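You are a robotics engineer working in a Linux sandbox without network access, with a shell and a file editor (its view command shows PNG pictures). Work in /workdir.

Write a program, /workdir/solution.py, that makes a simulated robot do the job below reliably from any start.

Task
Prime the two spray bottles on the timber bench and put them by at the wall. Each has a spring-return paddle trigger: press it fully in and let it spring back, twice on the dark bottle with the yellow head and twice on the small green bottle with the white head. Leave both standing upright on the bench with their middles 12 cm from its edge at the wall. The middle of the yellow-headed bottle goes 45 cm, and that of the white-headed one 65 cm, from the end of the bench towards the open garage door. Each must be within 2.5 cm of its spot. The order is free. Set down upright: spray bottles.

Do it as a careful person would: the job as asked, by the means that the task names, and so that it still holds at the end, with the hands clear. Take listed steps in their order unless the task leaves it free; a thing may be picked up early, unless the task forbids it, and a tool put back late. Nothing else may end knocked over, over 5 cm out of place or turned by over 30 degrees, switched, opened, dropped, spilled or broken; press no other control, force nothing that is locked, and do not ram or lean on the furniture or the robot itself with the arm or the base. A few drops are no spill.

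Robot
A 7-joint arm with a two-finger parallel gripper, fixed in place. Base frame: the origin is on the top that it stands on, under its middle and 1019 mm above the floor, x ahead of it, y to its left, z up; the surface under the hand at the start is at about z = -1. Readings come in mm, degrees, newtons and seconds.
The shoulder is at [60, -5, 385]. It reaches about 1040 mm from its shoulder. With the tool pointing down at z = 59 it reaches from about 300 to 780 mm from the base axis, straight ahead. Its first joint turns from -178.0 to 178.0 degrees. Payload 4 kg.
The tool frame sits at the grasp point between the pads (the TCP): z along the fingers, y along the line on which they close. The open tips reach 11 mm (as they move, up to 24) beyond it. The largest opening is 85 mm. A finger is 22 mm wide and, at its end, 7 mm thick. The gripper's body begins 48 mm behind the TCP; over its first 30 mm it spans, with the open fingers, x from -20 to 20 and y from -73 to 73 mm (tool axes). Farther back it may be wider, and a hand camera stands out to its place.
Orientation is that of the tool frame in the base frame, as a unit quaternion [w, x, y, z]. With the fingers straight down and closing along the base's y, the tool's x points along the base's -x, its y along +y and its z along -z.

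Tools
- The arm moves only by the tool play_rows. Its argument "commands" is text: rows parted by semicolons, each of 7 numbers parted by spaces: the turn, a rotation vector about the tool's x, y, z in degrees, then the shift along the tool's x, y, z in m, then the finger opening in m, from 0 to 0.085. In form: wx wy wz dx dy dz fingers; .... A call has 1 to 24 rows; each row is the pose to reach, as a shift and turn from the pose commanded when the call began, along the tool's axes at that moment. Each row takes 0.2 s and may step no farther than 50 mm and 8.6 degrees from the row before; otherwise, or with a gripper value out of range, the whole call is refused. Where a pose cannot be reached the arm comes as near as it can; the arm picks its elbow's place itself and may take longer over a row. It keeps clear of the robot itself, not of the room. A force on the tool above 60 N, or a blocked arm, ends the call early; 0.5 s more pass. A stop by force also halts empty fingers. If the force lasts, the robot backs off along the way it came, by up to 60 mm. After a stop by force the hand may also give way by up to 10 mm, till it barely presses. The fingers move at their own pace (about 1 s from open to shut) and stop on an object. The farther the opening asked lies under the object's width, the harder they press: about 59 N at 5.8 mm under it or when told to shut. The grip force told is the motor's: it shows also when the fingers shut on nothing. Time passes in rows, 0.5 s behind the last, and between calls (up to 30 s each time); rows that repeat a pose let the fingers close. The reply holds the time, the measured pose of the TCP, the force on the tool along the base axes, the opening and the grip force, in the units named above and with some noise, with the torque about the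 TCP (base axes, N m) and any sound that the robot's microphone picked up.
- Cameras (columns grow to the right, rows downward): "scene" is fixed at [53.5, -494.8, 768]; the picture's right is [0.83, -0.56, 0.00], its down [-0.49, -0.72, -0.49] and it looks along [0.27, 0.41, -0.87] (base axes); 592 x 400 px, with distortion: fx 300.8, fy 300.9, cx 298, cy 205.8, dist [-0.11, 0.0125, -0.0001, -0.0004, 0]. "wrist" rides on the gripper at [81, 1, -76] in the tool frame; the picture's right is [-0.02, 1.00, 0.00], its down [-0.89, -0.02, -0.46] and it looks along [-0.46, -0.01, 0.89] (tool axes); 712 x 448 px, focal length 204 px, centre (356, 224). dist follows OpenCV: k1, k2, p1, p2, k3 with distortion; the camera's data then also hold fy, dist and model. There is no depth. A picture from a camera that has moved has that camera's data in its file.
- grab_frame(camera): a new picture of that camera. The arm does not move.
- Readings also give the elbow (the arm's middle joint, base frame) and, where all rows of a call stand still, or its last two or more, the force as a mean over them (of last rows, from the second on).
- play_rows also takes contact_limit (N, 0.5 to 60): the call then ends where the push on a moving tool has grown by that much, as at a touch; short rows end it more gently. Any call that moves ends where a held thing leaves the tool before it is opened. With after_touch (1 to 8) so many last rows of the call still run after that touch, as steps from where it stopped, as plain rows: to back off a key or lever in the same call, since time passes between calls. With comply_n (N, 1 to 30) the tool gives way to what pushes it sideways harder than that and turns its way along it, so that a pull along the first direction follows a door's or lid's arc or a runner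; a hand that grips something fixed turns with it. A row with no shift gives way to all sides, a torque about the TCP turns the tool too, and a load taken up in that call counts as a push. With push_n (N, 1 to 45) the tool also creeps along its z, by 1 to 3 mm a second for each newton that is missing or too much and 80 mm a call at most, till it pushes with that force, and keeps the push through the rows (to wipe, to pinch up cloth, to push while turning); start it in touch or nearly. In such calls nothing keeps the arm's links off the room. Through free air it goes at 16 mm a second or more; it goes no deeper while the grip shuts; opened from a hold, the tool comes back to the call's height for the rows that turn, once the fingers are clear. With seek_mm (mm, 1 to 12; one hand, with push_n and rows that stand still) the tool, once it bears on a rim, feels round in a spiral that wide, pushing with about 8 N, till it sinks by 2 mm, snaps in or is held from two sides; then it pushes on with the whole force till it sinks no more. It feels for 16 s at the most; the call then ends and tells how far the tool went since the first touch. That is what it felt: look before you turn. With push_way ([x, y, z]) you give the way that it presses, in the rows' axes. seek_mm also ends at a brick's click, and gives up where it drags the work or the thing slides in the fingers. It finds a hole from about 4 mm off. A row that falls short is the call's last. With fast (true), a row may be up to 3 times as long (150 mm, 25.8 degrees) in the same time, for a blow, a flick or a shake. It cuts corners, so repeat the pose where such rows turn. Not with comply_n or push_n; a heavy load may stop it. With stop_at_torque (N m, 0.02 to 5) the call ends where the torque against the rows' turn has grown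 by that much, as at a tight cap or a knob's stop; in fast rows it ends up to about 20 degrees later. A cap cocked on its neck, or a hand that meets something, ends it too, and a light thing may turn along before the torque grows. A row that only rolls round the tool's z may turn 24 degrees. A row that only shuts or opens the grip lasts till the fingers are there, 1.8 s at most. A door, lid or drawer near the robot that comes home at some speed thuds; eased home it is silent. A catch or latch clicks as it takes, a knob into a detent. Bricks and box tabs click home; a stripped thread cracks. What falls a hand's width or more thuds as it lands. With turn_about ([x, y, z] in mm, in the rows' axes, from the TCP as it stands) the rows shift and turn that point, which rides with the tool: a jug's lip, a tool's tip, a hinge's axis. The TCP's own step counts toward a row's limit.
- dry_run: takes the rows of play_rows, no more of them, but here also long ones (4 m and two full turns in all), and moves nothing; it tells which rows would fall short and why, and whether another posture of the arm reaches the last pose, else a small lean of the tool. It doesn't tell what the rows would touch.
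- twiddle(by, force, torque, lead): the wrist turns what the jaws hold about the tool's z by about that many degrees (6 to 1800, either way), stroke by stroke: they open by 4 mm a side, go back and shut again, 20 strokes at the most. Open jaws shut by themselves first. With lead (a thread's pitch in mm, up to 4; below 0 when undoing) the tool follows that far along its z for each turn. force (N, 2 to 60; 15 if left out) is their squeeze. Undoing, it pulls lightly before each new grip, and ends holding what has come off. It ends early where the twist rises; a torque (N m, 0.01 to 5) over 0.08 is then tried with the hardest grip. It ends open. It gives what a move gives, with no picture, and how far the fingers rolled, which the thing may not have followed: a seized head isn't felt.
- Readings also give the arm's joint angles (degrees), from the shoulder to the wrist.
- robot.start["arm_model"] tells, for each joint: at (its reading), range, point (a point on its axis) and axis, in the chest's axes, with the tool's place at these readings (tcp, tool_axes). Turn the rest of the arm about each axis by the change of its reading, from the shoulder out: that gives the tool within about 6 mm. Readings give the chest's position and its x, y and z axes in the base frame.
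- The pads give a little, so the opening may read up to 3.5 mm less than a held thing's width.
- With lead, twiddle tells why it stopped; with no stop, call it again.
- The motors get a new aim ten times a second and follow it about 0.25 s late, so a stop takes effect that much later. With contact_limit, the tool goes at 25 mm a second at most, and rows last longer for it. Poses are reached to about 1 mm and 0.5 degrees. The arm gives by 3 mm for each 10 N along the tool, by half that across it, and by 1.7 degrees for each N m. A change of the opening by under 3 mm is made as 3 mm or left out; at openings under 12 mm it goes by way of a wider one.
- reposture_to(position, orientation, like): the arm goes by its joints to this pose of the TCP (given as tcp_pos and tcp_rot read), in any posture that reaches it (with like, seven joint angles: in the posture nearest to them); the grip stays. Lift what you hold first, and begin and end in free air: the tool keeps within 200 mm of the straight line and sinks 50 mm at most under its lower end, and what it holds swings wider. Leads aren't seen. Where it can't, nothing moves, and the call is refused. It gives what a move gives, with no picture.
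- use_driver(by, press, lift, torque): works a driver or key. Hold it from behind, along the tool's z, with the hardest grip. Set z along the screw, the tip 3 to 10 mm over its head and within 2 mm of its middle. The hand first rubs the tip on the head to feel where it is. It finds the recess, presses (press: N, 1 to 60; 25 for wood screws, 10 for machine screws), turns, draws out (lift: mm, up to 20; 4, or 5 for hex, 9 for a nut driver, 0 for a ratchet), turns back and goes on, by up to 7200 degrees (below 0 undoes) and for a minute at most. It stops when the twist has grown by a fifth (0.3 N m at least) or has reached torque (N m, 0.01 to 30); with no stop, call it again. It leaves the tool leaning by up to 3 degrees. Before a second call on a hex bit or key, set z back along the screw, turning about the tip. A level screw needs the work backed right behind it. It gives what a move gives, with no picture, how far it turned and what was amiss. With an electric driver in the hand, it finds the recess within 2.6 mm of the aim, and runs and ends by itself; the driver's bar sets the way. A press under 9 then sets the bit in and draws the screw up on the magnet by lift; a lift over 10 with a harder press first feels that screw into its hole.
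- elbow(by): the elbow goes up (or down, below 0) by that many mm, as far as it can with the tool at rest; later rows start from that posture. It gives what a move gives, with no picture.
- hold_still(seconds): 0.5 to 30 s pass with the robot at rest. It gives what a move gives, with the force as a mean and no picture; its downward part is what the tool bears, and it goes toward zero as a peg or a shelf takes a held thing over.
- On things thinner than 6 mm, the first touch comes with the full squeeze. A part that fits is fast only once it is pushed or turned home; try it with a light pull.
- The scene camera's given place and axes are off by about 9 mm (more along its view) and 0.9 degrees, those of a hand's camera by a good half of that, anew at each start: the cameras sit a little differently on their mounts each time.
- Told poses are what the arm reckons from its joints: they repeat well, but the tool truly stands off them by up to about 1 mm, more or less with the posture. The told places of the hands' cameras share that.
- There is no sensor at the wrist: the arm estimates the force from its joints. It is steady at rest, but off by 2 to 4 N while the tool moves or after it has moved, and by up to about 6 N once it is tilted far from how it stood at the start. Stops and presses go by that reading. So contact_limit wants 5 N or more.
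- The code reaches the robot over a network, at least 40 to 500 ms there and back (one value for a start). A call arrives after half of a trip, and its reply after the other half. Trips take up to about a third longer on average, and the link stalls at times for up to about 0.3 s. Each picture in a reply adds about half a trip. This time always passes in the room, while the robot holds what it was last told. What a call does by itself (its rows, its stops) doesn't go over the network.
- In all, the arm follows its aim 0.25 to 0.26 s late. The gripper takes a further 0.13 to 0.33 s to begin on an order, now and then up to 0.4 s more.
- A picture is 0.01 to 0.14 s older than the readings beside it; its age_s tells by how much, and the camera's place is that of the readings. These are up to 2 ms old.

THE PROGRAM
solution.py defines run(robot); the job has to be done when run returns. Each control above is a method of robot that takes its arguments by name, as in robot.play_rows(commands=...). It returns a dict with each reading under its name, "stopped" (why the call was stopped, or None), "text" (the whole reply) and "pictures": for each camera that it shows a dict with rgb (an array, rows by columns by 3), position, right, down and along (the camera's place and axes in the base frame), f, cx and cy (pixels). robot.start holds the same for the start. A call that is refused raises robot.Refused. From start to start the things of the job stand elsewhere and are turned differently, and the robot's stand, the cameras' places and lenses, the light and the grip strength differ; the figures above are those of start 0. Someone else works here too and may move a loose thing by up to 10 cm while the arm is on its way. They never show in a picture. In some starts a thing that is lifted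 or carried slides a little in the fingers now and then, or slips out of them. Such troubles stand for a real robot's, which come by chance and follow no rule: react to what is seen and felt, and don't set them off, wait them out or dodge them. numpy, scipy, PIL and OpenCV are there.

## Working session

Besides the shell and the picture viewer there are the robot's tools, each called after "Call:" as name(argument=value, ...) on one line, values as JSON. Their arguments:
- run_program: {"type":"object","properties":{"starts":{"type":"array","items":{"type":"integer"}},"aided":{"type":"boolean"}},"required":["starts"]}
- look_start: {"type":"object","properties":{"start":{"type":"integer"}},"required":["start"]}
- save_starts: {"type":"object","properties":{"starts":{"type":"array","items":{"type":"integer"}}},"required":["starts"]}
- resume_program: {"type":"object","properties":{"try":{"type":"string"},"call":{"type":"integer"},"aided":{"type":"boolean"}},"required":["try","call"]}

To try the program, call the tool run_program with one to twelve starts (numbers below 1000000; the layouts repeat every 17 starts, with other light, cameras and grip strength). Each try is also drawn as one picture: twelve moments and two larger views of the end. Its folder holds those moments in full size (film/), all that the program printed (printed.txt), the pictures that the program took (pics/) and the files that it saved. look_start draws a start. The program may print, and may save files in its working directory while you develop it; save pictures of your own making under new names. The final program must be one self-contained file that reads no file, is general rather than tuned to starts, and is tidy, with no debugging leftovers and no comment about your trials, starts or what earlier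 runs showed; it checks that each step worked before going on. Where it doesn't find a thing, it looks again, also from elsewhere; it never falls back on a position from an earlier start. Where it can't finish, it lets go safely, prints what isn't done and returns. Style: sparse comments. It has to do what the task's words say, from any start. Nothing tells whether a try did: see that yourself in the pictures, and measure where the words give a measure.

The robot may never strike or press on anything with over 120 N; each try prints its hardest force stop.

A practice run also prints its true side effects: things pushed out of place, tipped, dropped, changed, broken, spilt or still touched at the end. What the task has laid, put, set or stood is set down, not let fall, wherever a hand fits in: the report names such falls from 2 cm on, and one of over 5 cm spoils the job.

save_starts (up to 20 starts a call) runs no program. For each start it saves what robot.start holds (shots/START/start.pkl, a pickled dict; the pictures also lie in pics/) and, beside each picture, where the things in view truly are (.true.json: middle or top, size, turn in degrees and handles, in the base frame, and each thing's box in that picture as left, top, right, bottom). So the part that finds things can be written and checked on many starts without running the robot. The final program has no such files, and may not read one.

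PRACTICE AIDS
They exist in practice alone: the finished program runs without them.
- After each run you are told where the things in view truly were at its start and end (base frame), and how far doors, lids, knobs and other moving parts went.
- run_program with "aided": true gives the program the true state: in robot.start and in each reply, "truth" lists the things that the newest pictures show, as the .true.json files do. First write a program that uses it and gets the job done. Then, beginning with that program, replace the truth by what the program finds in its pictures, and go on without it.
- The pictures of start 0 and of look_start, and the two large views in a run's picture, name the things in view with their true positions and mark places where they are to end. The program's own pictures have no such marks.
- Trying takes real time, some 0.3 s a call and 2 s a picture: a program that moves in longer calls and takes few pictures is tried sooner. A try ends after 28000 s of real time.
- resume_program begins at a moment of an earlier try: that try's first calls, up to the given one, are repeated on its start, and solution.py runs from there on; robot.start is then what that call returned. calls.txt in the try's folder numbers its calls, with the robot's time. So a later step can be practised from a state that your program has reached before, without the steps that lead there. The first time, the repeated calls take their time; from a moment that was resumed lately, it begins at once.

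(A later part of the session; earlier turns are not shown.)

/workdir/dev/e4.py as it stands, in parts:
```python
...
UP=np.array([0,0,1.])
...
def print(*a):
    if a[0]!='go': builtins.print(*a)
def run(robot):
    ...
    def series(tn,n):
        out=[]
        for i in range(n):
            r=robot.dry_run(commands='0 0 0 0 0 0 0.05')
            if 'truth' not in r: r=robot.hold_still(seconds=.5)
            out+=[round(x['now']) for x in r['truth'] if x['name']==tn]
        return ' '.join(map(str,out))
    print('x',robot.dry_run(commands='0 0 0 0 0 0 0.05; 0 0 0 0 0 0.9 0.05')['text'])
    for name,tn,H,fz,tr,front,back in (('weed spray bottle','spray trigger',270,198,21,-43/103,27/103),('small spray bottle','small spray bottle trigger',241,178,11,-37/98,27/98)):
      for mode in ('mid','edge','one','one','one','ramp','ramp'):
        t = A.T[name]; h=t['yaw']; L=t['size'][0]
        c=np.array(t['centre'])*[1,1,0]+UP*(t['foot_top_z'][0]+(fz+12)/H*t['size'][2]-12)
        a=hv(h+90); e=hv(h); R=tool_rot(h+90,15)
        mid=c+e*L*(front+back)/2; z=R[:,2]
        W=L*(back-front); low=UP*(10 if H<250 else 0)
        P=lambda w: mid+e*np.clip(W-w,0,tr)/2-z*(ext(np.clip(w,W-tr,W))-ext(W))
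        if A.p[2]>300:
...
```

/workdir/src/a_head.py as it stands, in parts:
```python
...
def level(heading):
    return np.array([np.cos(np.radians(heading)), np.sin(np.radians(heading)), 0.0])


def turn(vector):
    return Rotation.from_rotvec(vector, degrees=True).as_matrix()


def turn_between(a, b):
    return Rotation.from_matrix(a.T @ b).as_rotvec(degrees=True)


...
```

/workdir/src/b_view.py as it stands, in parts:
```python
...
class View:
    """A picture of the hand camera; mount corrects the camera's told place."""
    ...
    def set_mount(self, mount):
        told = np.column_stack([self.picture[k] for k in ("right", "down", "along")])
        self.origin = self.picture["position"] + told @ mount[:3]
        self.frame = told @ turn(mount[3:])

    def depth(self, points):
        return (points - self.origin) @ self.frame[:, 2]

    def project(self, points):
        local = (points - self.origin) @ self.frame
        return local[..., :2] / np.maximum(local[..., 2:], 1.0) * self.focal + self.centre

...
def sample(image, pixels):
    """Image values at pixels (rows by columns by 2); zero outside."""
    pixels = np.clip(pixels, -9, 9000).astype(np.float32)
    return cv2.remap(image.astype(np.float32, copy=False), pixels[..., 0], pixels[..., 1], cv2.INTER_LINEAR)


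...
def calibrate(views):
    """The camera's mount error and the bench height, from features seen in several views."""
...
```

View /workdir/dev/o.jpg

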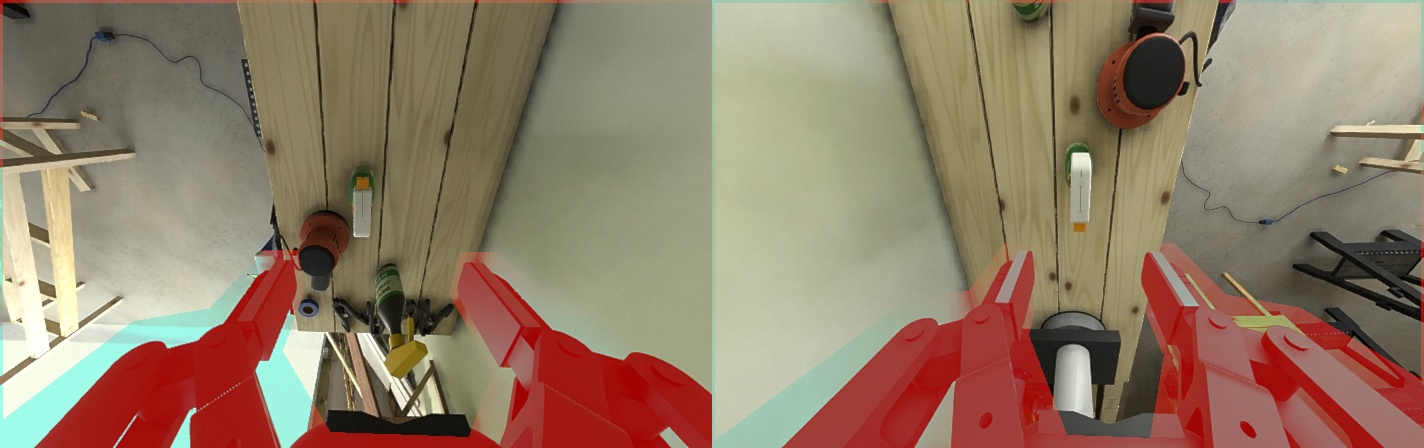

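```bash
cd /workdir; sed -i 's/palm = .*/palm = [(20, 0, -47), (20, 26, -47), (40, 0, -80), (34, 38, -80)]/' src/b_view.py; cat > src/c_bottle.py <<'E'
# ---------------------------------------------------------------- bottles

def ramp(value, low, high):
    return np.clip((value - low) / (high - low), 0, 1)


def likeness(rgb):
    """How much each pixel looks like each colour of the bottles, from 0 to 1."""
    hue, sat, val = np.moveaxis(cv2.cvtColor(rgb / np.float32(255), cv2.COLOR_RGB2HSV), -1, 0)
    vivid = ramp(sat, 0.45, 0.62) * ramp(val, 0.1, 0.2)
    return {"yellow": vivid * ramp(hue, 32, 39) * ramp(hue, 72, 62),
            "orange": vivid * ramp(hue, 15, 22) * ramp(hue, 47, 40),
            "green": ramp(sat, 0.2, 0.35) * ramp(hue, 70, 90) * ramp(hue, 175, 160) * ramp(val, 0.05, 0.12),
            "white": ramp(sat, 0.26, 0.14) * ramp(val, 0.3, 0.55),
            "dark": ramp(val, 0.42, 0.28) * ramp(sat * val, 0.14, 0.07)}


def slab(profile, half_width, bevel=0.0):
    """Corners of a side profile (x, z) drawn out across the bottle."""
    outer = np.array(profile, float)
    middle, half = (outer.max(0) + outer.min(0)) / 2, np.ptp(outer, axis=0) / 2
    inner = middle + (outer - middle) * (1 - bevel / half)
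    return np.array([(x, side * y, z) for side in (1, -1)
                     for ring, y in ((outer, half_width - bevel), (inner, half_width)) for x, z in ring])


def lathe(*rings):
    """Corners of a stack of ellipses (half length, half width, z)."""
    angles = np.linspace(0, 2 * np.pi, 24, endpoint=False)
    return np.array([(a * np.cos(t), b * np.sin(t), z) for a, b, z in rings for t in angles])


@dataclass(frozen=True, eq=False)
class Kind:
    """A bottle's shape at nominal size: origin under the neck, nozzle towards -x."""
    name: str
    from_end: float     # its spot's distance from the bench's door end
    parts: dict         # name: (colour, corners of a convex piece)
    marks: tuple        # (colour, x, z) of inner points, for the coarse search
    height: float
    head_width: float
    pivot: tuple        # of the trigger
    swing: float        # the trigger's full turn
    press_height: float
    press_span: tuple   # x of the trigger's front and of the collar's back there
    stroke: float       # by how much a full press shortens that span
    duck: float         # how far below press_height the fingers pass under the head


#SHAPES
KINDS = (WHITE, YELLOW)


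@dataclass(frozen=True, eq=False)
class Bottle:
    """State: foot x, y, z, yaw, lean about own x and y, scale across, scale up, trigger angle."""
    kind: Kind
    state: np.ndarray

    @property
    def foot(self):
        return self.state[:3]

    @property
    def yaw(self):
        return self.state[3]

    @property
    def lean(self):
        return np.hypot(*self.state[4:6])

    @property
    def scale(self):
        return self.state[[6, 6, 7]]

    @property
    def trigger(self):
        return self.state[8]

    @property
    def axes(self):
        return turn(UP * self.yaw) @ turn([*self.state[4:6], 0])

    @property
    def middle(self):
        return self.place([MIDDLE_X, 0, self.kind.height / 2])

    @property
    def head(self):
        return self.place([0, 0, self.kind.height - 17])

    def place(self, points):
        return self.foot + (points * self.scale) @ self.axes.T

    def standing(self, foot, yaw):
        return replace(self, state=np.r_[foot, yaw, 0, 0, self.state[6:8], 0])

    def pieces(self):
        swing, pivot, to_base = turn([0, -self.trigger, 0]), self.kind.pivot, self.axes * self.scale
        return [self.foot + ((corners - pivot) @ swing.T + pivot if name.startswith("trigger") else corners) @ to_base.T
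                for name, (_, corners) in self.kind.parts.items()]


def hull_mask(view, corners):
    mask = np.zeros(view.clear.shape, np.uint8)
    if view.depth(corners).min() > 5:
        pixels = np.clip(view.project(corners), -9000, 9000) * 16
        cv2.fillConvexPoly(mask, cv2.convexHull(pixels.astype(np.int32)), 1, shift=4)
    return mask


def outline(view, bottle, clear):
    """Visible outline samples: two corner numbers, the share between them, the normal, the piece."""
    pieces = bottle.pieces()
    masks = [hull_mask(view, corners) for corners in pieces]
    away = [np.linalg.norm(corners.mean(0) - view.origin) for corners in pieces]
    firsts = np.cumsum([0] + [len(corners) for corners in pieces])
    rows = [np.zeros((0, 6))]
    for k, (corners, (colour, _)) in enumerate(zip(pieces, bottle.kind.parts.values())):
        if colour is None or masks[k].sum() < 6:
            continue
        pixels = view.project(corners)
        ring = cv2.convexHull(pixels.astype(np.float32), returnPoints=False).ravel()
        sides = pixels[np.roll(ring, -1)] - pixels[ring]
        lengths = np.linalg.norm(sides, axis=1) + 1e-9
        ends = np.cumsum(lengths)
        spacing = max(2.0, view.focal[0] / away[k] * (6 if k < 2 else 2))
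        run = np.arange(1, ends[-1], spacing)
        side = np.searchsorted(ends, run)
        share = 1 - (ends[side] - run) / lengths[side]
        normal = sides[side][:, ::-1] * [1, -1] / lengths[side, None]
        outside = pixels[ring[side]] + sides[side] * share[:, None] + 1.5 * normal
        free = clear.copy()
        for j, mask in enumerate(masks):
            if j != k and (away[j] < away[k] + 60 or k < 2):
                free[mask > 0] = 0
        seen = sample(free, outside[None])[0] > 0.9
        rows.append(np.column_stack([ring[side] + firsts[k], np.roll(ring, -1)[side] + firsts[k],
                                     share, normal, np.full(len(run), k)])[seen])
    return np.vstack(rows)


def outline_points(corners, samples):
    first, second, share = samples[:, 0].astype(int), samples[:, 1].astype(int), samples[:, 2:3]
    return corners[first] * (1 - share) + corners[second] * share


def edge_offsets(view, bottle, samples, reach):
    """For each outline sample, the pixels along its normal to the real edge; NaN where none shows."""
    points = outline_points(np.vstack(bottle.pieces()), samples)
    span = np.clip(reach * view.focal[0] / view.depth(points).mean(), 2.5, 30)
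    steps = np.arange(-np.ceil(span) - 2, np.ceil(span) + 2.1, 0.5)
    strips = sample(view.smooth, view.project(points)[:, None] + samples[:, None, 3:5] * steps[:, None])
    colours = np.array([colour for colour, _ in bottle.kind.parts.values()])[samples[:, 5].astype(int)]
    like = sum(value * (colours == colour)[:, None] for colour, value in likeness(strips).items())
    slope = np.linalg.norm(strips[:, 5:-3] - strips[:, 3:-5], axis=2)
    peak = slope >= ndimage.maximum_filter1d(slope, 3, axis=1, mode="constant", cval=999)
    merit = peak * np.sqrt(slope) * like[:, :-8] * (1 - 0.7 * like[:, 8:])
    best = np.argmax(merit * np.exp(-0.7 * (steps[4:-4] / span) ** 2), axis=1).clip(1, slope.shape[1] - 2)
    each = np.arange(len(best))
    before, at, after = (slope[each, best + d] for d in (-1, 0, 1))
    offsets = steps[4:-4][best] + 0.25 * (after - before) / np.maximum(2 * at - before - after, 1e-6)
    return np.where(merit[each, best] > 0.8, offsets, np.nan)


def fit(views, guess, slack, others=(), reaches=(12, 7, 4, 2.5, 2)):
    """Fit a bottle's outline to the views, within about slack of the guess.

    Also returns each view's share of the outline that lies on a real edge (NaN where it is out of sight).
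    """
    slack, bottle = np.array(slack, float), guess
    free = slack > 0
    clear = [view.clear.copy() for view in views]
    for (view, mask), other in itertools.product(zip(views, clear), others):
        for corners in other.pieces():
            if np.linalg.norm(corners.mean(0) - view.origin) < np.linalg.norm(guess.head - view.origin):
                mask[hull_mask(view, corners) > 0] = 0

    def varied(change):
        state = guess.state.copy()
        state[free] += change * slack[free]
        return replace(guess, state=state)

    def misses(change, targets):
        corners = np.vstack(varied(change).pieces())
        return np.concatenate([np.sum((view.project(outline_points(corners, samples)) - edge) * samples[:, 3:5], 1)
                               for view, samples, edge in targets] + [np.tile(change, 9) / 3])

    change, support = np.zeros(free.sum()), np.full(len(views), np.nan)
    for reach in reaches:
        targets, corners = [], np.vstack(bottle.pieces())
        for k, view in enumerate(views):
            samples = outline(view, bottle, clear[k])
            support[k] = np.nan
            if np.sum(samples[:, 5] > 2) >= 20:
                offsets = edge_offsets(view, bottle, samples, reach)
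                points, good = outline_points(corners, samples), np.isfinite(offsets)
                edge = view.project(points) + samples[:, 3:5] * offsets[:, None]
                targets.append((view, samples[good], edge[good]))
                support[k] = np.mean(abs(offsets) < 0.8 + 1.2 * view.focal[0] / view.depth(points))
        if free.any():
            change = least_squares(misses, change, args=(targets,), loss="cauchy",
                                   f_scale=max(0.6, reach / 4), max_nfev=12).x
        bottle = varied(change)
    return bottle, support


def candidates(views, kind, height, scales, count=3):
    """Upright poses at which the views show the bottle's colours best."""
    cell = 5
    grid = np.stack(np.meshgrid(np.arange(100, 1150, cell), np.arange(-380, 460, cell), [0], indexing="ij"), -1)[:, :, 0]
    maps = [likeness(view.smooth) for view in views]
    best, poses = np.zeros(grid.shape[:2]), np.zeros((*grid.shape[:2], 2))
    for scale in scales:
        layers = {}
        for colour, z in {(colour, z) for colour, _, z in kind.marks}:
            total, seen = 0, 0.3
            for view, like in zip(views, maps):
                pixels = view.project(grid + UP * (height + z * scale))
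                total, seen = total + sample(like[colour] * view.clear, pixels), seen + sample(view.clear, pixels)
            layers[colour, z] = cv2.GaussianBlur(total / seen, (0, 0), 0.8)
        for yaw in range(-180, 180, 12):
            votes = {}
            for colour, x, z in kind.marks:
                layer = layers[colour, z]
                at, left, right = (np.roll(layer, -np.rint((level(yaw) * x + level(yaw + 90) * y)[:2] / cell).astype(int), (0, 1))
                                   for y in (0, 26, -26))
                narrow = z > kind.height - 30
                votes.setdefault(colour, []).append(at - narrow * 0.7 * np.minimum(left, right))
            means = [np.mean(vote, axis=0).clip(0) for vote in votes.values()]
            score = means[0] * np.prod([0.15 + mean for mean in means[1:]], axis=0)
            poses[score > best] = yaw, scale
            best = np.maximum(best, score)
    for _ in range(count):
        i, j = np.unravel_index(np.argmax(best), best.shape)
        yield Bottle(kind, np.array([*grid[i, j, :2], height, poses[i, j, 0], 0, 0, 1, poses[i, j, 1], 0]))
        best[np.linalg.norm(grid - grid[i, j], axis=2) < 18] = 0


E
cat > dev/shapes.py <<'E'
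MIDDLE_X = -7
WHITE = Kind(
    name="white-headed bottle", from_end=650, height=241, head_width=25,
    parts={"body": (None, lathe((40, 25.5, 0), (40, 25.5, 85))),
           "shoulder": ("green", lathe((40, 25.5, 85), (37, 24, 105), (28, 20, 125), (15, 14, 150))),
           "neck": ("green", lathe((13.5, 13.5, 148), (13.5, 13.5, 172))),
           "collar": ("orange", lathe((16.5, 16.5, 172), (16.5, 16.5, 193))),
           "stem": ("orange", lathe((11, 11, 193), (11, 11, 208))),
           "head": ("white", slab([(-44.5, 241), (29, 237), (36, 229), (38, 207), (-8, 207), (-44.5, 221)], 12.5, 2)),
           "tail": ("white", slab([(13, 208), (38, 215), (41, 197), (35, 193)], 12.5, 2)),
           "nozzle": ("orange", slab([(-58, 221), (-58, 238), (-44, 238), (-44, 221)], 8, 1)),
           "trigger": ("orange", slab([(-39, 218), (-30, 215), (-38, 188), (-47, 188)], 7, 1)),
           "trigger tip": ("orange", slab([(-47, 188), (-38, 188), (-37, 167), (-45, 167)], 7, 1))},
    marks=(("white", -36, 232), ("white", -15, 228), ("white", 6, 226), ("white", 28, 226), ("orange", -52, 230),
           ("orange", 0, 184), ("green", 0, 135), ("green", -24, 95), ("green", 24, 95)),
    pivot=(-36, 0, 218), swing=20, press_height=177.5, press_span=(-46.5, 17), stroke=11, duck=10)
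YELLOW = Kind(
    name="yellow-headed bottle", from_end=450, height=270, head_width=29,
    parts={"body": (None, lathe((41, 28, 0), (41, 28, 130))),
           "shoulder": ("dark", lathe((41, 28, 125), (41, 28, 131), (15, 15, 183))),
           "neck": ("dark", lathe((15, 15, 183), (15, 15, 205))),
           "collar": ("yellow", lathe((16, 16, 205), (16, 16, 231))),
           "head": ("yellow", slab([(-62, 264), (23, 270), (41, 242), (14, 231), (-61, 249)], 14, 1.5)),
           "trigger": ("yellow", slab([(-38.5, 243), (-33, 241), (-48, 191), (-53.5, 192)], 7, 1))},
    marks=(("yellow", -52, 257), ("yellow", -26, 255), ("yellow", 0, 253), ("yellow", 26, 250), ("yellow", 0, 218),
           ("yellow", -43, 218), ("dark", 0, 185), ("dark", -20, 145), ("dark", 20, 145)),
    pivot=(-36.5, 0, 243), swing=24, press_height=198, press_span=(-53.5, 16.5), stroke=21, duck=0)
E
cat > dev/load.py <<'E'
import glob,pickle,time,sys
SRC=''.join(open(f).read() for f in sorted(glob.glob('/workdir/src/*.py'))).replace('#SHAPES\n',open('/workdir/dev/shapes.py').read())
exec(compile(SRC,'SRC','exec'))
def mk(s,mount=np.zeros(6)):
    v=View(s,s['p'],s['R'],s['opening'],mount); v.T=s.get('T'); v.tag=s.get('tag'); return v
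NM={WHITE:('small spray bottle','small spray bottle trigger',98,9.),YELLOW:('weed spray bottle','spray trigger',103,10.5)}
def truth(v,kind):
    n,tn,L,ax=NM[kind]; t=v.T[n]; s=t['size'][0]/L
    f=np.array(t['centre'])+level(t['yaw'])*ax*s; f[2]-=t['size'][2]/2
    return Bottle(kind,np.r_[f,t['yaw'],0,0,s,t['size'][2]/kind.height,v.T[tn]['now'] if tn in v.T else 0])
def draw(v,b,size=330):
    sm=outline(v,b,v.clear); px=v.project(outline_points(np.vstack(b.pieces()),sm))
    if len(px)<5: return np.zeros((size,size,3),np.uint8)
    off=edge_offsets(v,b,sm,2); q=px[sm[:,5]>1] if (sm[:,5]>1).sum()>5 else px
    c=(q.max(0)+q.min(0))/2; k=size/(np.ptp(q,axis=0).max()*1.5+10)
    im=cv2.warpAffine(v.rgb[:,:,::-1],np.array([[k,0,size/2-k*c[0]],[0,k,size/2-k*c[1]]]),(size,size),flags=cv2.INTER_CUBIC)
    for p,o in zip(px,off): cv2.circle(im,tuple(np.rint((p-c)*k+size/2).astype(int).tolist()),1,(255,0,0) if np.isfinite(o) else (0,0,255),-1)
    return im
def sheet(ims,nc):
    while len(ims)%nc: ims.append(ims[0]*0)
    cv2.imwrite('/workdir/dev/o.jpg',np.vstack([np.hstack(ims[k:k+nc]) for k in range(0,len(ims),nc)]),[1,92])
np.set_printoptions(suppress=True,linewidth=170,precision=2)
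E
cat > dev/t2.py <<'E'
exec(open('dev/load.py').read())
cal=pickle.load(open('dev/cal.pkl','rb')); ims=[]
for r,(m,z) in cal.items():
    S=pickle.load(open(r+'/shots.pkl','rb')); V=[mk(s,m) for s in S if s['tag']!='scene']
    for kind in KINDS:
        t=time.time(); c=next(candidates(V[:8],kind,z,(.88,.93,.98,1.03))); T=truth(V[7],kind); t1=time.time()
        b,sup=fit(V[:8],c,[30,30,2,20,0,0,.05,.06,0]); print(r[-2:],(c.state-T.state)[[0,1,3]],(b.head-T.head),(b.state-T.state)[[3,6,7]],sup,round(t1-t,1),round(time.time()-t1,1))
        if r[-1]=='1':
            ims+=[draw(V[i],b) for i in (2,7)]
            for v in [v for v in V if v.tag[:4] in ('side','open') and v.tag[-1]==NM[kind][0][0]][1:4]:
                b2,s=fit([v],truth(v,kind),[3,3,3,1,0,0,0,0,0]); ims.append(draw(v,b2))
sheet(ims,5)
E
python3 dev/t2.py
```

```text
t0 [ -4.18 -11.16 -13.  ] [-1.52 -0.06 -0.21] [-0.69 -0.04 -0.01] [0.91 0.93 0.77 0.88  nan  nan 0.88 0.96] 0.5 0.4
t0 [-2.91 -1.26 -8.  ] [-3.86  1.69 -1.04] [ 0.31 -0.07  0.  ] [0.84 0.77  nan 0.84 0.87 0.83 0.82 0.8 ] 0.5 0.2
t1 [ -3.18 -12.84 -11.  ] [-1.38 -0.78 -0.82] [ 0.25 -0.04 -0.01] [0.85 0.86 0.8  0.95  nan  nan 0.85 0.88] 0.4 0.5
t1 [-8.36 -5.14  5.  ] [-3.17  0.31 -2.18] [ 1.13 -0.06 -0.02] [0.8  0.93  nan 0.81  nan 0.9  0.84 0.82] 0.4 0.2
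t2 [-4.    5.84 -1.  ] [-1.72  0.24 -1.64] [-0.32 -0.04 -0.01] [0.88 0.86 0.89 0.91  nan  nan  nan 0.94] 0.4 0.4
t2 [-8.99 -2.    0.  ] [-3.29  0.11 -2.55] [ 0.73 -0.06 -0.01] [0.66 0.88  nan 0.92 0.89 0.9  0.92 0.68] 0.4 0.2
t4 [ -6.73 -11.   -12.  ] [-1.83 -0.47 -1.2 ] [-0.13 -0.04 -0.02] [0.9  0.93 0.82 0.98  nan  nan 0.92 0.87] 0.5 0.5
t4 [ -5.98  -7.62 -10.  ] [-1.78  0.79 -2.67] [-0.02 -0.06 -0.01] [0.66 0.77  nan 0.86  nan 0.83 0.83 0.86] 0.5 0.2
t5 [-2.5  5.   6. ] [-0.63 -0.13 -2.56] [ 0.61 -0.03 -0.01] [0.74 0.98 0.7  0.87  nan  nan  nan 0.78] 0.5 0.3
t5 [-4.7   6.78 16.  ] [-2.19  0.45 -0.82] [ 0.54 -0.06 -0.01] [0.74 0.81  nan 0.8  0.95 0.74 0.92 0.65] 0.5 0.3
t8 [ -1.18  -8.   -12.  ] [-1.09 -0.6  -1.43] [-0.39 -0.03 -0.02] [0.79 0.95 0.88 0.94  nan  nan 0.94 0.9 ] 0.5 0.5
t8 [  -4.82   -4.49 -136.  ] [ -9.85   0.29 -15.66] [-139.79    0.06   -0.07] [0.47 0.39  nan 0.42 0.22 0.13 0.16 0.35] 0.5 0.2
```

View /workdir/dev/o.jpg

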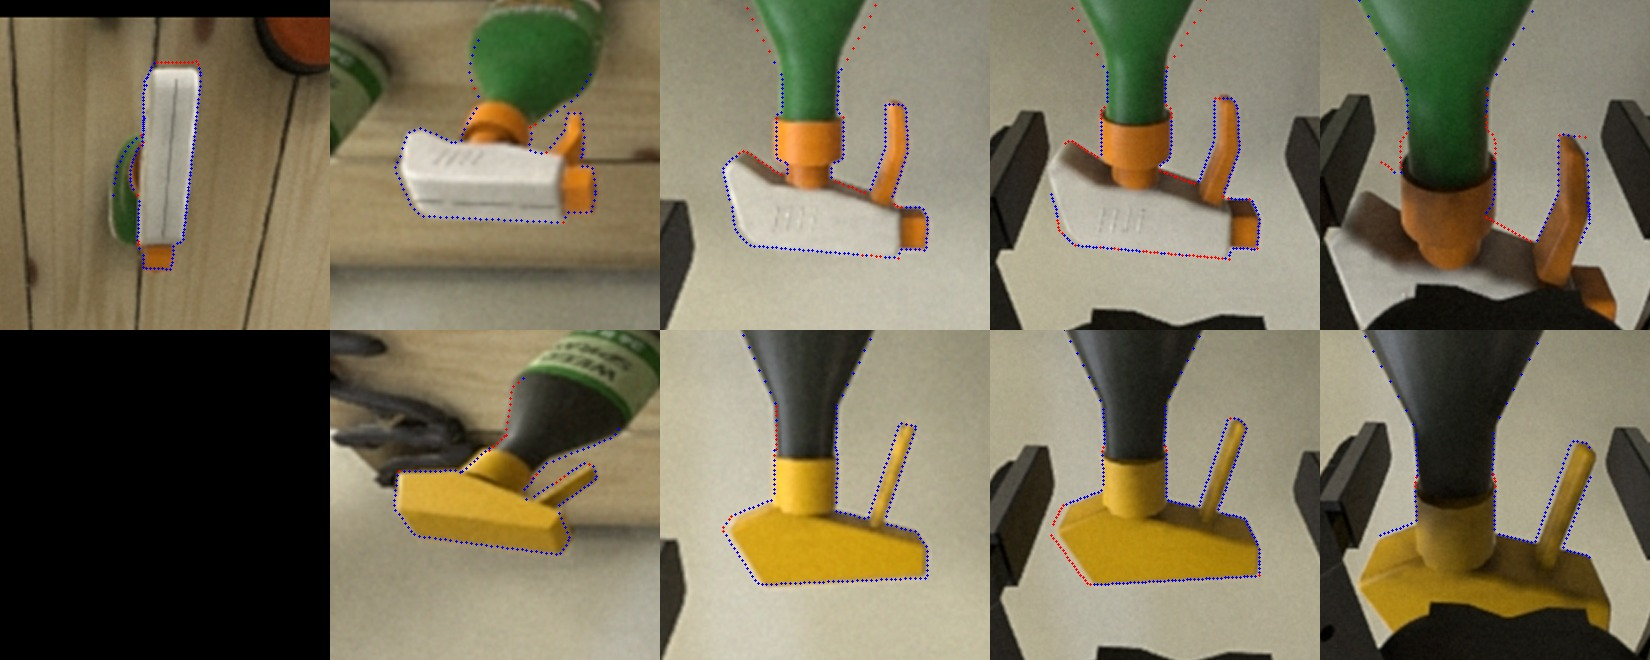

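```bash
cd /workdir; cat > dev/t3.py <<'E'
exec(open('dev/load.py').read())
cal=pickle.load(open('dev/cal.pkl','rb'))
def mkW(p):
    i=iter(p); n=lambda k:[next(i) for _ in range(k)]; P=lambda k:[tuple(n(2)) for _ in range(k)]
    a,b=n(2); s1=n(2); s2=n(2); s3=n(2); nk,cr,c0,c1,sr=n(5)
    H=P(6); hw,=n(1); Tl=P(4); nx,n0,n1,nw=n(4); T=P(6); tw,=n(1)
    return {"body":(None,'lathe',((a,b,0),(a,b,85))),"shoulder":("green",'lathe',((a,b,85),(*s1,105),(*s2,125),(*s3,150))),
     "neck":("green",'lathe',((nk,nk,148),(nk,nk,c0))),"collar":("orange",'lathe',((cr,cr,c0),(cr,cr,c1))),"stem":("orange",'lathe',((sr,sr,c1),(sr,sr,208))),
     "head":("white",'slab',(H,hw,2)),"tail":("white",'slab',(Tl,hw,2)),"nozzle":("orange",'slab',([(nx,n0),(nx,n1),(-43,n1),(-43,n0)],nw,1)),
     "trigger":("orange",'slab',(T[:4],tw,1)),"trigger tip":("orange",'slab',(T[2:],tw,1))}
pW=[39,25.5,36,24,27,20,14,14,13,16,172,193,10.5, -44.5,241,27,237,34,229,36,207,-8,207,-44.5,221,12, 13,208,36,215,39,197,33,193,-58,221,238,8,-39,218,-30,215,-38,188,-47,188,-37,167,-45,167,7, 9]
def mkY(p):
    i=iter(p); n=lambda k:[next(i) for _ in range(k)]; P=lambda k:[tuple(n(2)) for _ in range(k)]
    a,b,z1,z2,nk,cr,c0=n(7); H=P(5); hw,=n(1); T=P(4); tw,=n(1)
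    return {"body":(None,'lathe',((a,b,0),(a,b,z1))),"shoulder":("dark",'lathe',((a,b,z1),(nk,nk,z2))),"neck":("dark",'lathe',((nk,nk,z2),(nk,nk,c0))),
      "collar":("yellow",'lathe',((cr,cr,c0),(cr,cr,231))),"head":("yellow",'slab',(H,hw,1.5)),"trigger":("yellow",'slab',(T,tw,1))}
pY=[39,28,131,183,14,15,205,-62,264,21,270,39,242,13,231,-61,249,13.5,-38.5,243,-33,241,-48,191,-53.5,192,7,10]
for kind,mkp,p0 in ((WHITE,mkW,pW),(YELLOW,mkY,pY)):
    p0=np.array(p0,float); p=p0.copy(); ch=NM[kind][0][0]
    K=lambda p: replace(kind,parts={k:(c,globals()[f](*a)) for k,(c,f,a) in mkp(p).items()})
    G=[]
    for r,(m,z) in cal.items():
        S=pickle.load(open(r+'/shots.pkl','rb')); V=[mk(s,m) for s in S if s['tag']!='scene']
        calibrate([v for v in V if v.tag[:4] in('surv','side','hove')][:18]); m=None
        v0=V[0]; told=np.column_stack([v0.picture[k] for k in ("right","down","along")]); m=np.r_[told.T@(v0.origin-v0.picture['position']),turn_between(told,v0.frame)]
        for v in V: v.set_mount(m)
        if kind is WHITE: print(r,m-cal[r][0])
        g=[v for v in V if v.tag=='side'+ch]+[v for v in V if v.tag=='open'+ch][:1]
        G+=[[V[:8]+[v for v in V if v.tag=='hover'+ch][:2],truth(V[7],kind),None],[g,truth(g[1],kind),None]]
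    for it,reach in enumerate((5,4,3,2,2,2)):
        tg=[]
        for g in G:
            st=g[1].state.copy(); st[:3]+=level(st[3])*(p[-1]-NM[kind][3]); g0=Bottle(K(p),st)
            b,sup=fit(g[0],g0,[1,1,.7,.5,0,0,.003,.002,0],reaches=(reach,reach)); g[2]=(b.state-st,np.nanmean(sup))
            for v in g[0]:
                sm=outline(v,b,v.clear)
                if len(sm)<30: continue
                o=edge_offsets(v,b,sm,reach); ok=np.isfinite(o); e=v.project(outline_points(np.vstack(b.pieces()),sm))+sm[:,3:5]*o[:,None]
                tg.append((v,b,sm[ok],e[ok]))
        def res(q):
            k=K(q); c={}
            return np.concatenate([np.sum((v.project(outline_points(c[id(b)] if id(b) in c else c.setdefault(id(b),np.vstack(replace(b,kind=k).pieces())),sm))-e)*sm[:,3:5],1) for v,b,sm,e in tg]+[np.tile(q-p0,16)/8])
        ax=p[-1]+np.mean([g[2][0][0] for g in G]); p=least_squares(res,p,loss='cauchy',f_scale=.8,max_nfev=8).x; p[-1]=ax
    D=np.array([g[2][0] for g in G]); print(D.mean(0),D.std(0),np.array([g[2][1] for g in G]),'axis',p[-1])
    for k,(c,f,a) in mkp([float(round(x*2)/2) for x in p]).items(): print(f'"{k}": ({c!r}, {f}{a}),'.replace('.0','').replace("'",'"'))
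E
time python3 dev/t3.py
```

```text
runs/006_start0 [-0.   -0.5   0.28 -0.04 -0.    0.02]
runs/006_start1 [ 0.05 -0.85  0.31 -0.08  0.01  0.01]
runs/006_start2 [-0.47 -0.45  0.3  -0.03  0.03  0.04]
runs/006_start4 [ 0.09  0.69  0.5   0.07 -0.01 -0.01]
runs/006_start5 [ 0.16 -0.06 -0.43 -0.02 -0.   -0.01]
runs/006_start8 [ 0.08  0.82 -0.52  0.04 -0.01  0.01]
[ 0.   -0.14 -0.97 -0.05  0.    0.   -0.01  0.    0.  ] [0.49 0.35 0.39 0.3  0.   0.   0.   0.   0.  ] [0.9  0.74 0.91 0.8  0.91 0.83 0.93 0.8  0.88 0.73 0.92 0.81] axis 8.432862185516916
"body": (None, lathe((42.5, 26, 0), (42.5, 26, 85))),
"shoulder": ("green", lathe((42.5, 26, 85), (35, 22.5, 105), (24.5, 20, 125), (12, 13.5, 150))),
"neck": ("green", lathe((13.5, 13.5, 148), (13.5, 13.5, 175))),
"collar": ("orange", lathe((16.5, 16.5, 175), (16.5, 16.5, 194.5))),
"stem": ("orange", lathe((11, 11, 194.5), (11, 11, 208))),
"head": ("white", slab([(-42.5, 241.5), (24.5, 237), (31.5, 230), (38.5, 205), (-9, 206), (-43, 219.5)], 12, 2)),
"tail": ("white", slab([(13, 209), (36, 215.5), (39.5, 200), (36, 193.5)], 12, 2)),
"nozzle": ("orange", slab([(-57.5, 221.5), (-57.5, 238), (-43, 238), (-43, 221.5)], 7.5, 1)),
"trigger": ("orange", slab([(-40, 217.5), (-30.5, 215.5), (-39.5, 191), (-46.5, 187)], 7, 1)),
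"trigger tip": ("orange", slab([(-39.5, 191), (-46.5, 187), (-38.5, 167), (-44, 168)], 7, 1)),
[ 0.03 -0.36  3.08 -0.26  0.    0.   -0.02 -0.02  0.  ] [0.57 0.3  4.48 0.2  0.   0.   0.   0.02 0.  ] [0.83 0.96 0.86 0.95 0.87 0.96 0.83 0.95 0.87 0.95 0.84 0.96] axis 8.623787011881557
"body": (None, lathe((44.5, 28.5, 0), (44.5, 28.5, 120.5))),
"shoulder": ("dark", lathe((44.5, 28.5, 120.5), (15, 15, 183.5))),
"neck": ("dark", lathe((15, 15, 183.5), (15, 15, 207.5))),
"collar": ("yellow", lathe((16, 16, 207.5), (16, 16, 231))),
"head": ("yellow", slab([(-61, 263.5), (19.5, 271.5), (37.5, 242.5), (13, 230), (-60.5, 248)], 12.5, 1.5)),
"trigger": ("yellow", slab([(-37.5, 243), (-33.5, 241), (-49.5, 190), (-53.5, 192)], 5.5, 1)),
real	1m23.557s
user	2m0.199s
sys	0m1.695s
```

```bash
cd /workdir; python3 - <<'E'
s=open('src/c_bottle.py').read()
s=s.replace('''    def misses(change, targets):
        corners = np.vstack(varied(change).pieces())
        return np.concatenate([np.sum((view.project(outline_points(corners, samples)) - edge) * samples[:, 3:5], 1)
                               for view, samples, edge in targets] + [np.tile(change, 9) / 3])
''','''    def misses(change, targets, soft):
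        corners = np.vstack(varied(change).pieces())
        pixels = np.concatenate([np.sum((view.project(outline_points(corners, samples)) - edge) * samples[:, 3:5], 1)
                                 for view, samples, edge in targets])
        return np.r_[0.5 * soft * np.sign(pixels) * np.sqrt(np.log1p((pixels / soft) ** 2)), change]
''')
s=s.replace('''        if free.any():
            change = least_squares(misses, change, args=(targets,), loss="cauchy",
                                   f_scale=max(0.6, reach / 4), max_nfev=12).x
''','''        if not targets:
            break
        change = least_squares(misses, change, args=(targets, max(0.6, reach / 4)), max_nfev=12).x
''')
open('src/c_bottle.py','w').write(s)
s=open('dev/t3.py').read()
s=s.replace("[1,1,.7,.5,0,0,.003,.002,0]","[1,1,.5,.5,0,0,0,0,0]")
s=s.replace("a,b,z1,z2,nk,cr,c0=n(7);","a,b,z1,z2,nk,cr,c0=n(7); s1=n(2);").replace("((a,b,z1),(nk,nk,z2))","((a,b,z1),(*s1,150),(nk,nk,z2))").replace("pY=[39,28,131,183,14,15,205,","pY=[42,28,125,183,14,15,207,31,23,")
s=s.replace("        if kind is WHITE: print(r,m-cal[r][0])\n","").replace("np.array([g[2][1] for g in G])","D[:,2]")
open('dev/t3.py','w').write(s)
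E
python3 dev/t3.py
```

```text
[-0.02 -0.03 -0.32 -0.05  0.    0.    0.    0.    0.  ] [0.45 0.51 0.22 0.24 0.   0.   0.   0.   0.  ] [-0.32 -0.26 -0.64 -0.47 -0.56 -0.6  -0.37 -0.17 -0.19 -0.25  0.17 -0.19] axis 8.448976621975271
"body": (None, lathe((41, 26, 0), (41, 26, 85))),
"shoulder": ("green", lathe((41, 26, 85), (33, 23.5, 105), (27, 20, 125), (11.5, 13.5, 150))),
"neck": ("green", lathe((13, 13, 148), (13, 13, 175))),
"collar": ("orange", lathe((16, 16, 175), (16, 16, 194))),
"stem": ("orange", lathe((10.5, 10.5, 194), (10.5, 10.5, 208))),
"head": ("white", slab([(-41.5, 241), (24, 236.5), (31, 229.5), (38, 204.5), (-9, 205), (-43, 219)], 12, 2)),
"tail": ("white", slab([(12.5, 208), (35, 216.5), (39, 199), (35, 193)], 12, 2)),
"nozzle": ("orange", slab([(-57, 221.5), (-57, 237.5), (-43, 237.5), (-43, 221.5)], 7.5, 1)),
"trigger": ("orange", slab([(-39.5, 217.5), (-30.5, 215), (-39, 191), (-46, 187)], 7, 1)),
"trigger tip": ("orange", slab([(-39, 191), (-46, 187), (-38, 166.5), (-43.5, 167.5)], 7, 1)),
[ 0.   -0.19 -0.75 -0.16  0.    0.    0.    0.    0.  ] [0.47 0.56 0.42 0.15 0.   0.   0.   0.   0.  ] [-0.5  -0.42 -1.29 -1.07 -1.31 -1.26 -1.11 -0.7  -0.09 -0.25 -0.45 -0.57] axis 8.676396566271032
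"body": (None, lathe((43.5, 27, 0), (43.5, 27, 123.5))),
"shoulder": ("dark", lathe((43.5, 27, 123.5), (31.5, 22, 150), (14.5, 14.5, 185))),
"neck": ("dark", lathe((14.5, 14.5, 185), (14.5, 14.5, 207.5))),
"collar": ("yellow", lathe((15.5, 15.5, 207.5), (15.5, 15.5, 231))),
"head": ("yellow", slab([(-59.5, 262.5), (19, 270), (36.5, 242), (13, 230), (-59.5, 247.5)], 12.5, 1.5)),
"trigger": ("yellow", slab([(-37, 242.5), (-32.5, 241), (-48.5, 191.5), (-52.5, 193)], 5.5, 1)),
```

```bash
cd /workdir; cat > dev/shapes.py <<'E'
MIDDLE_X = -7
WHITE = Kind(
    name="white-headed bottle", from_end=650, height=241, head_width=24,
    parts={"body": (None, lathe((41, 26, 0), (41, 26, 85))),
           "shoulder": ("green", lathe((41, 26, 85), (27, 20, 125), (12.5, 13, 150))),
           "neck": ("green", lathe((13, 13, 148), (13, 13, 175))),
           "collar": ("orange", lathe((16, 16, 175), (16, 16, 194))),
           "stem": ("orange", lathe((10.5, 10.5, 194), (10.5, 10.5, 208))),
           "head": ("white", slab([(-42, 241), (24, 236.5), (31, 229.5), (38, 204.5), (-9, 205), (-43, 219)], 12, 2)),
           "tail": ("white", slab([(12.5, 208), (35, 216.5), (39, 199), (35, 193)], 12, 2)),
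           "nozzle": ("orange", slab([(-57, 221), (-57, 237.5), (-43, 237.5), (-43, 221)], 7.5, 1)),
           "trigger": ("orange", slab([(-39.5, 217), (-30.5, 215), (-39, 191), (-46, 187)], 7, 1)),
           "trigger tip": ("orange", slab([(-39, 191), (-46, 187), (-38, 166.5), (-43.5, 167)], 7, 1))},
    marks=(("white", -36, 232), ("white", -15, 228), ("white", 6, 226), ("white", 26, 226), ("orange", -51, 230),
           ("orange", 0, 184), ("green", 0, 135), ("green", -24, 95), ("green", 24, 95)),
    pivot=(-35.5, 0, 218), swing=20, press_height=177.5, press_span=(-46, 16), pressed_width=53.3, duck=10)
YELLOW = Kind(
    name="yellow-headed bottle", from_end=450, height=270, head_width=27,
    parts={"body": (None, lathe((43.5, 27, 0), (43.5, 27, 123))),
           "shoulder": ("dark", lathe((43.5, 27, 123), (14.5, 14.5, 184.5))),
           "neck": ("dark", lathe((14.5, 14.5, 184.5), (14.5, 14.5, 207))),
           "collar": ("yellow", lathe((15.5, 15.5, 207), (15.5, 15.5, 231))),
           "head": ("yellow", slab([(-59.5, 262), (19, 269.5), (36.5, 241.5), (13, 229.5), (-59.5, 247)], 12.5, 1.5)),
           "trigger": ("yellow", slab([(-37, 242), (-32.5, 240.5), (-48.5, 191), (-52.5, 192.5)], 5.5, 1))},
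    marks=(("yellow", -52, 257), ("yellow", -34, 257), ("yellow", -16, 257), ("yellow", 4, 257), ("yellow", 24, 250),
           ("dark", 0, 185), ("dark", -20, 145), ("dark", 20, 145)),
    pivot=(-34.5, 0, 243), swing=24, press_height=198, press_span=(-52.5, 15.5), pressed_width=48.5, duck=0)
E
cat > dev/t4.py <<'E'
exec(open('dev/load.py').read())
cal=pickle.load(open('dev/cal.pkl','rb')); ims=[]
for r,(m,z) in cal.items():
    S=pickle.load(open(r+'/shots.pkl','rb')); V=[mk(s,m) for s in S[:8]]
    b=V[7].T['timber bench top']; o=np.array(b['top']); o[2]=z
    row=[]
    for idx,xs,ys in (((2,3,5,6),np.arange(100,760,2),np.arange(315,245,-2)),):
        g=o+xs[None,:,None]*level(b['yaw'])+ys[:,None,None]*level(b['yaw']+90)
        row.append(np.vstack([sample(V[i].rgb[:,:,::-1],V[i].project(g)) for i in idx]))
    g=o+np.arange(730,660,-2)[:,None,None]*level(b['yaw'])+np.arange(330,-330,-2)[None,:,None]*level(b['yaw']+90)
    row.append(np.vstack([sample(V[i].rgb[:,:,::-1],V[i].project(g)) for i in (1,4,5,6)]))
    im=cv2.resize(np.hstack(row),None,fx=1.25,fy=2); im[-3:]=(0,0,255); ims.append(im)
sheet(ims,2)
E
python3 dev/t4.py
```

```text
Traceback (most recent call last):
  File "/workdir/dev/t4.py", line 1, in <module>
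    exec(open('dev/load.py').read())
    ~~~~^^^^^^^^^^^^^^^^^^^^^^^^^^^^
  File "<string>", line 3, in <module>
  File "SRC", line 209, in <module>
TypeError: Kind.__init__() got an unexpected keyword argument 'pressed_width'
```

View /workdir/dev/o.jpg

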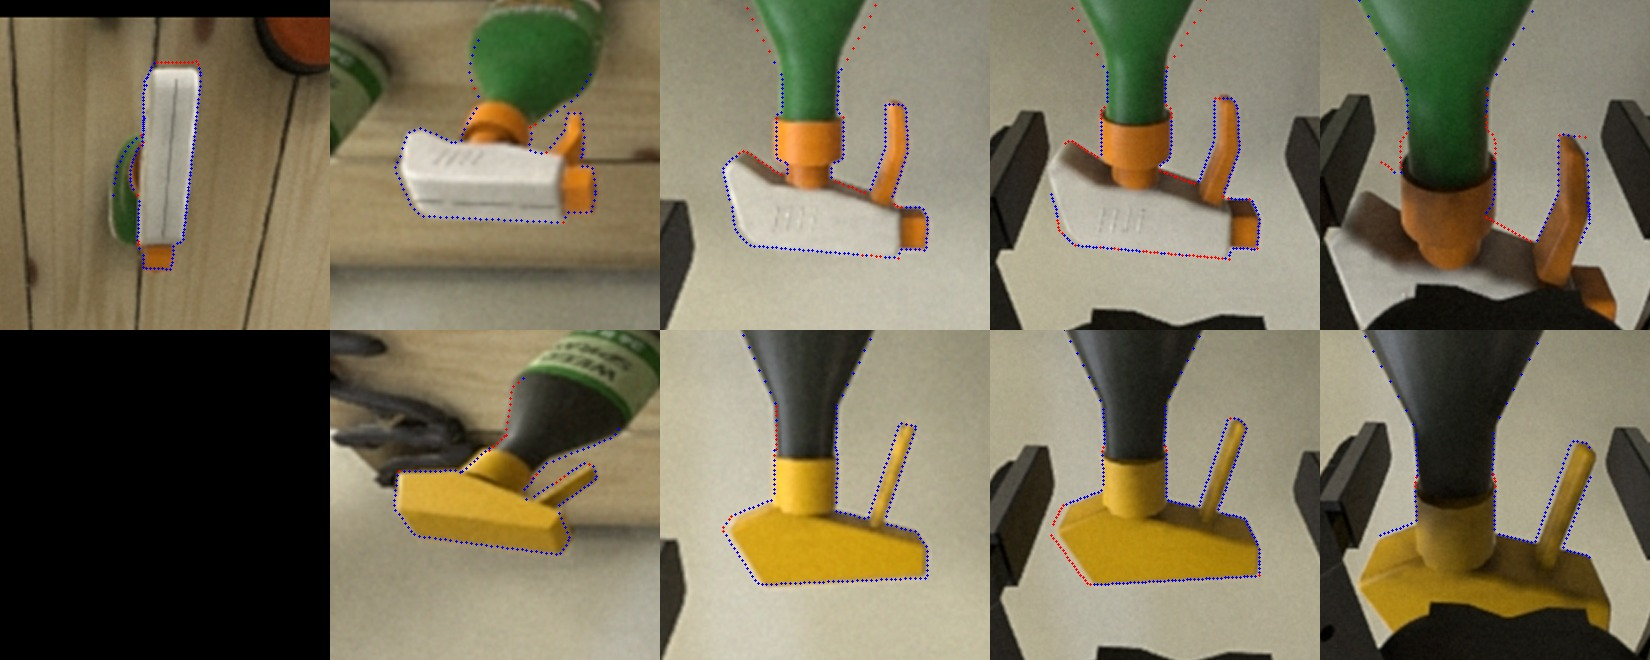

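```bash
cd /workdir; sed -i 's/    stroke: float .*/    pressed_width: float/' src/c_bottle.py; sed -i 's/98,9\.)/98,8.45)/; s/103,10.5)/103,8.65)/' dev/load.py; cat > dev/t4.py <<'E'
exec(open('dev/load.py').read())
cal=pickle.load(open('dev/cal.pkl','rb')); ims=[]
for r,(m,z) in cal.items():
    S=pickle.load(open(r+'/shots.pkl','rb')); V=[mk(s,m) for s in S[:8]]
    b=V[7].T['timber bench top']; o=np.array(b['top']); o[2]=z
    g=o+np.arange(-300,860,2)[None,:,None]*level(b['yaw'])+np.arange(380,-380,-2)[:,None,None]*level(b['yaw']+90)
    st=np.array([np.where(sample(v.clear,v.project(g))[...,None]>.99,sample(v.rgb,v.project(g)),np.nan) for v in V])
    M=np.nan_to_num(np.nanmedian(st,0)); ims.append(M[:,:,::-1][:,30:])
    w=np.log((M[...,0]+8)/(M[...,2]+8))
    print(np.median(w[38:62:2,150:450],1),np.median(w[70:310,485:509:2],0))
sheet(ims,3)
E
python3 dev/t4.py 2>&1 | grep -v -i -e warn -e nanm
```

```text
[0.15 0.15 0.16 0.17 0.17 0.15 0.14 0.17 0.25 0.28 0.3  0.32] [0.23 0.23 0.23 0.23 0.23 0.21 0.16 0.11 0.1  0.1  0.11 0.11]
[0.22 0.22 0.22 0.21 0.21 0.21 0.25 0.31 0.35 0.4  0.45 0.47] [0.33 0.33 0.33 0.32 0.32 0.26 0.2  0.17 0.17 0.16 0.16 0.16]
[0.24 0.24 0.24 0.22 0.22 0.21 0.21 0.27 0.32 0.36 0.41 0.42] [0.3  0.3  0.3  0.3  0.29 0.28 0.26 0.22 0.2  0.21 0.22 0.23]
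[0.18 0.18 0.18 0.18 0.17 0.17 0.2  0.26 0.33 0.37 0.41 0.41] [0.29 0.3  0.31 0.31 0.31 0.29 0.23 0.18 0.17 0.17 0.19 0.19]
[0.19 0.19 0.19 0.18 0.17 0.19 0.24 0.28 0.31 0.36 0.39 0.38] [0.26 0.26 0.26 0.27 0.27 0.26 0.24 0.22 0.17 0.16 0.15 0.15]
[0.22 0.22 0.22 0.22 0.22 0.21 0.22 0.28 0.33 0.37 0.42 0.43] [0.33 0.33 0.34 0.34 0.35 0.33 0.3  0.31 0.26 0.24 0.24 0.24]
```

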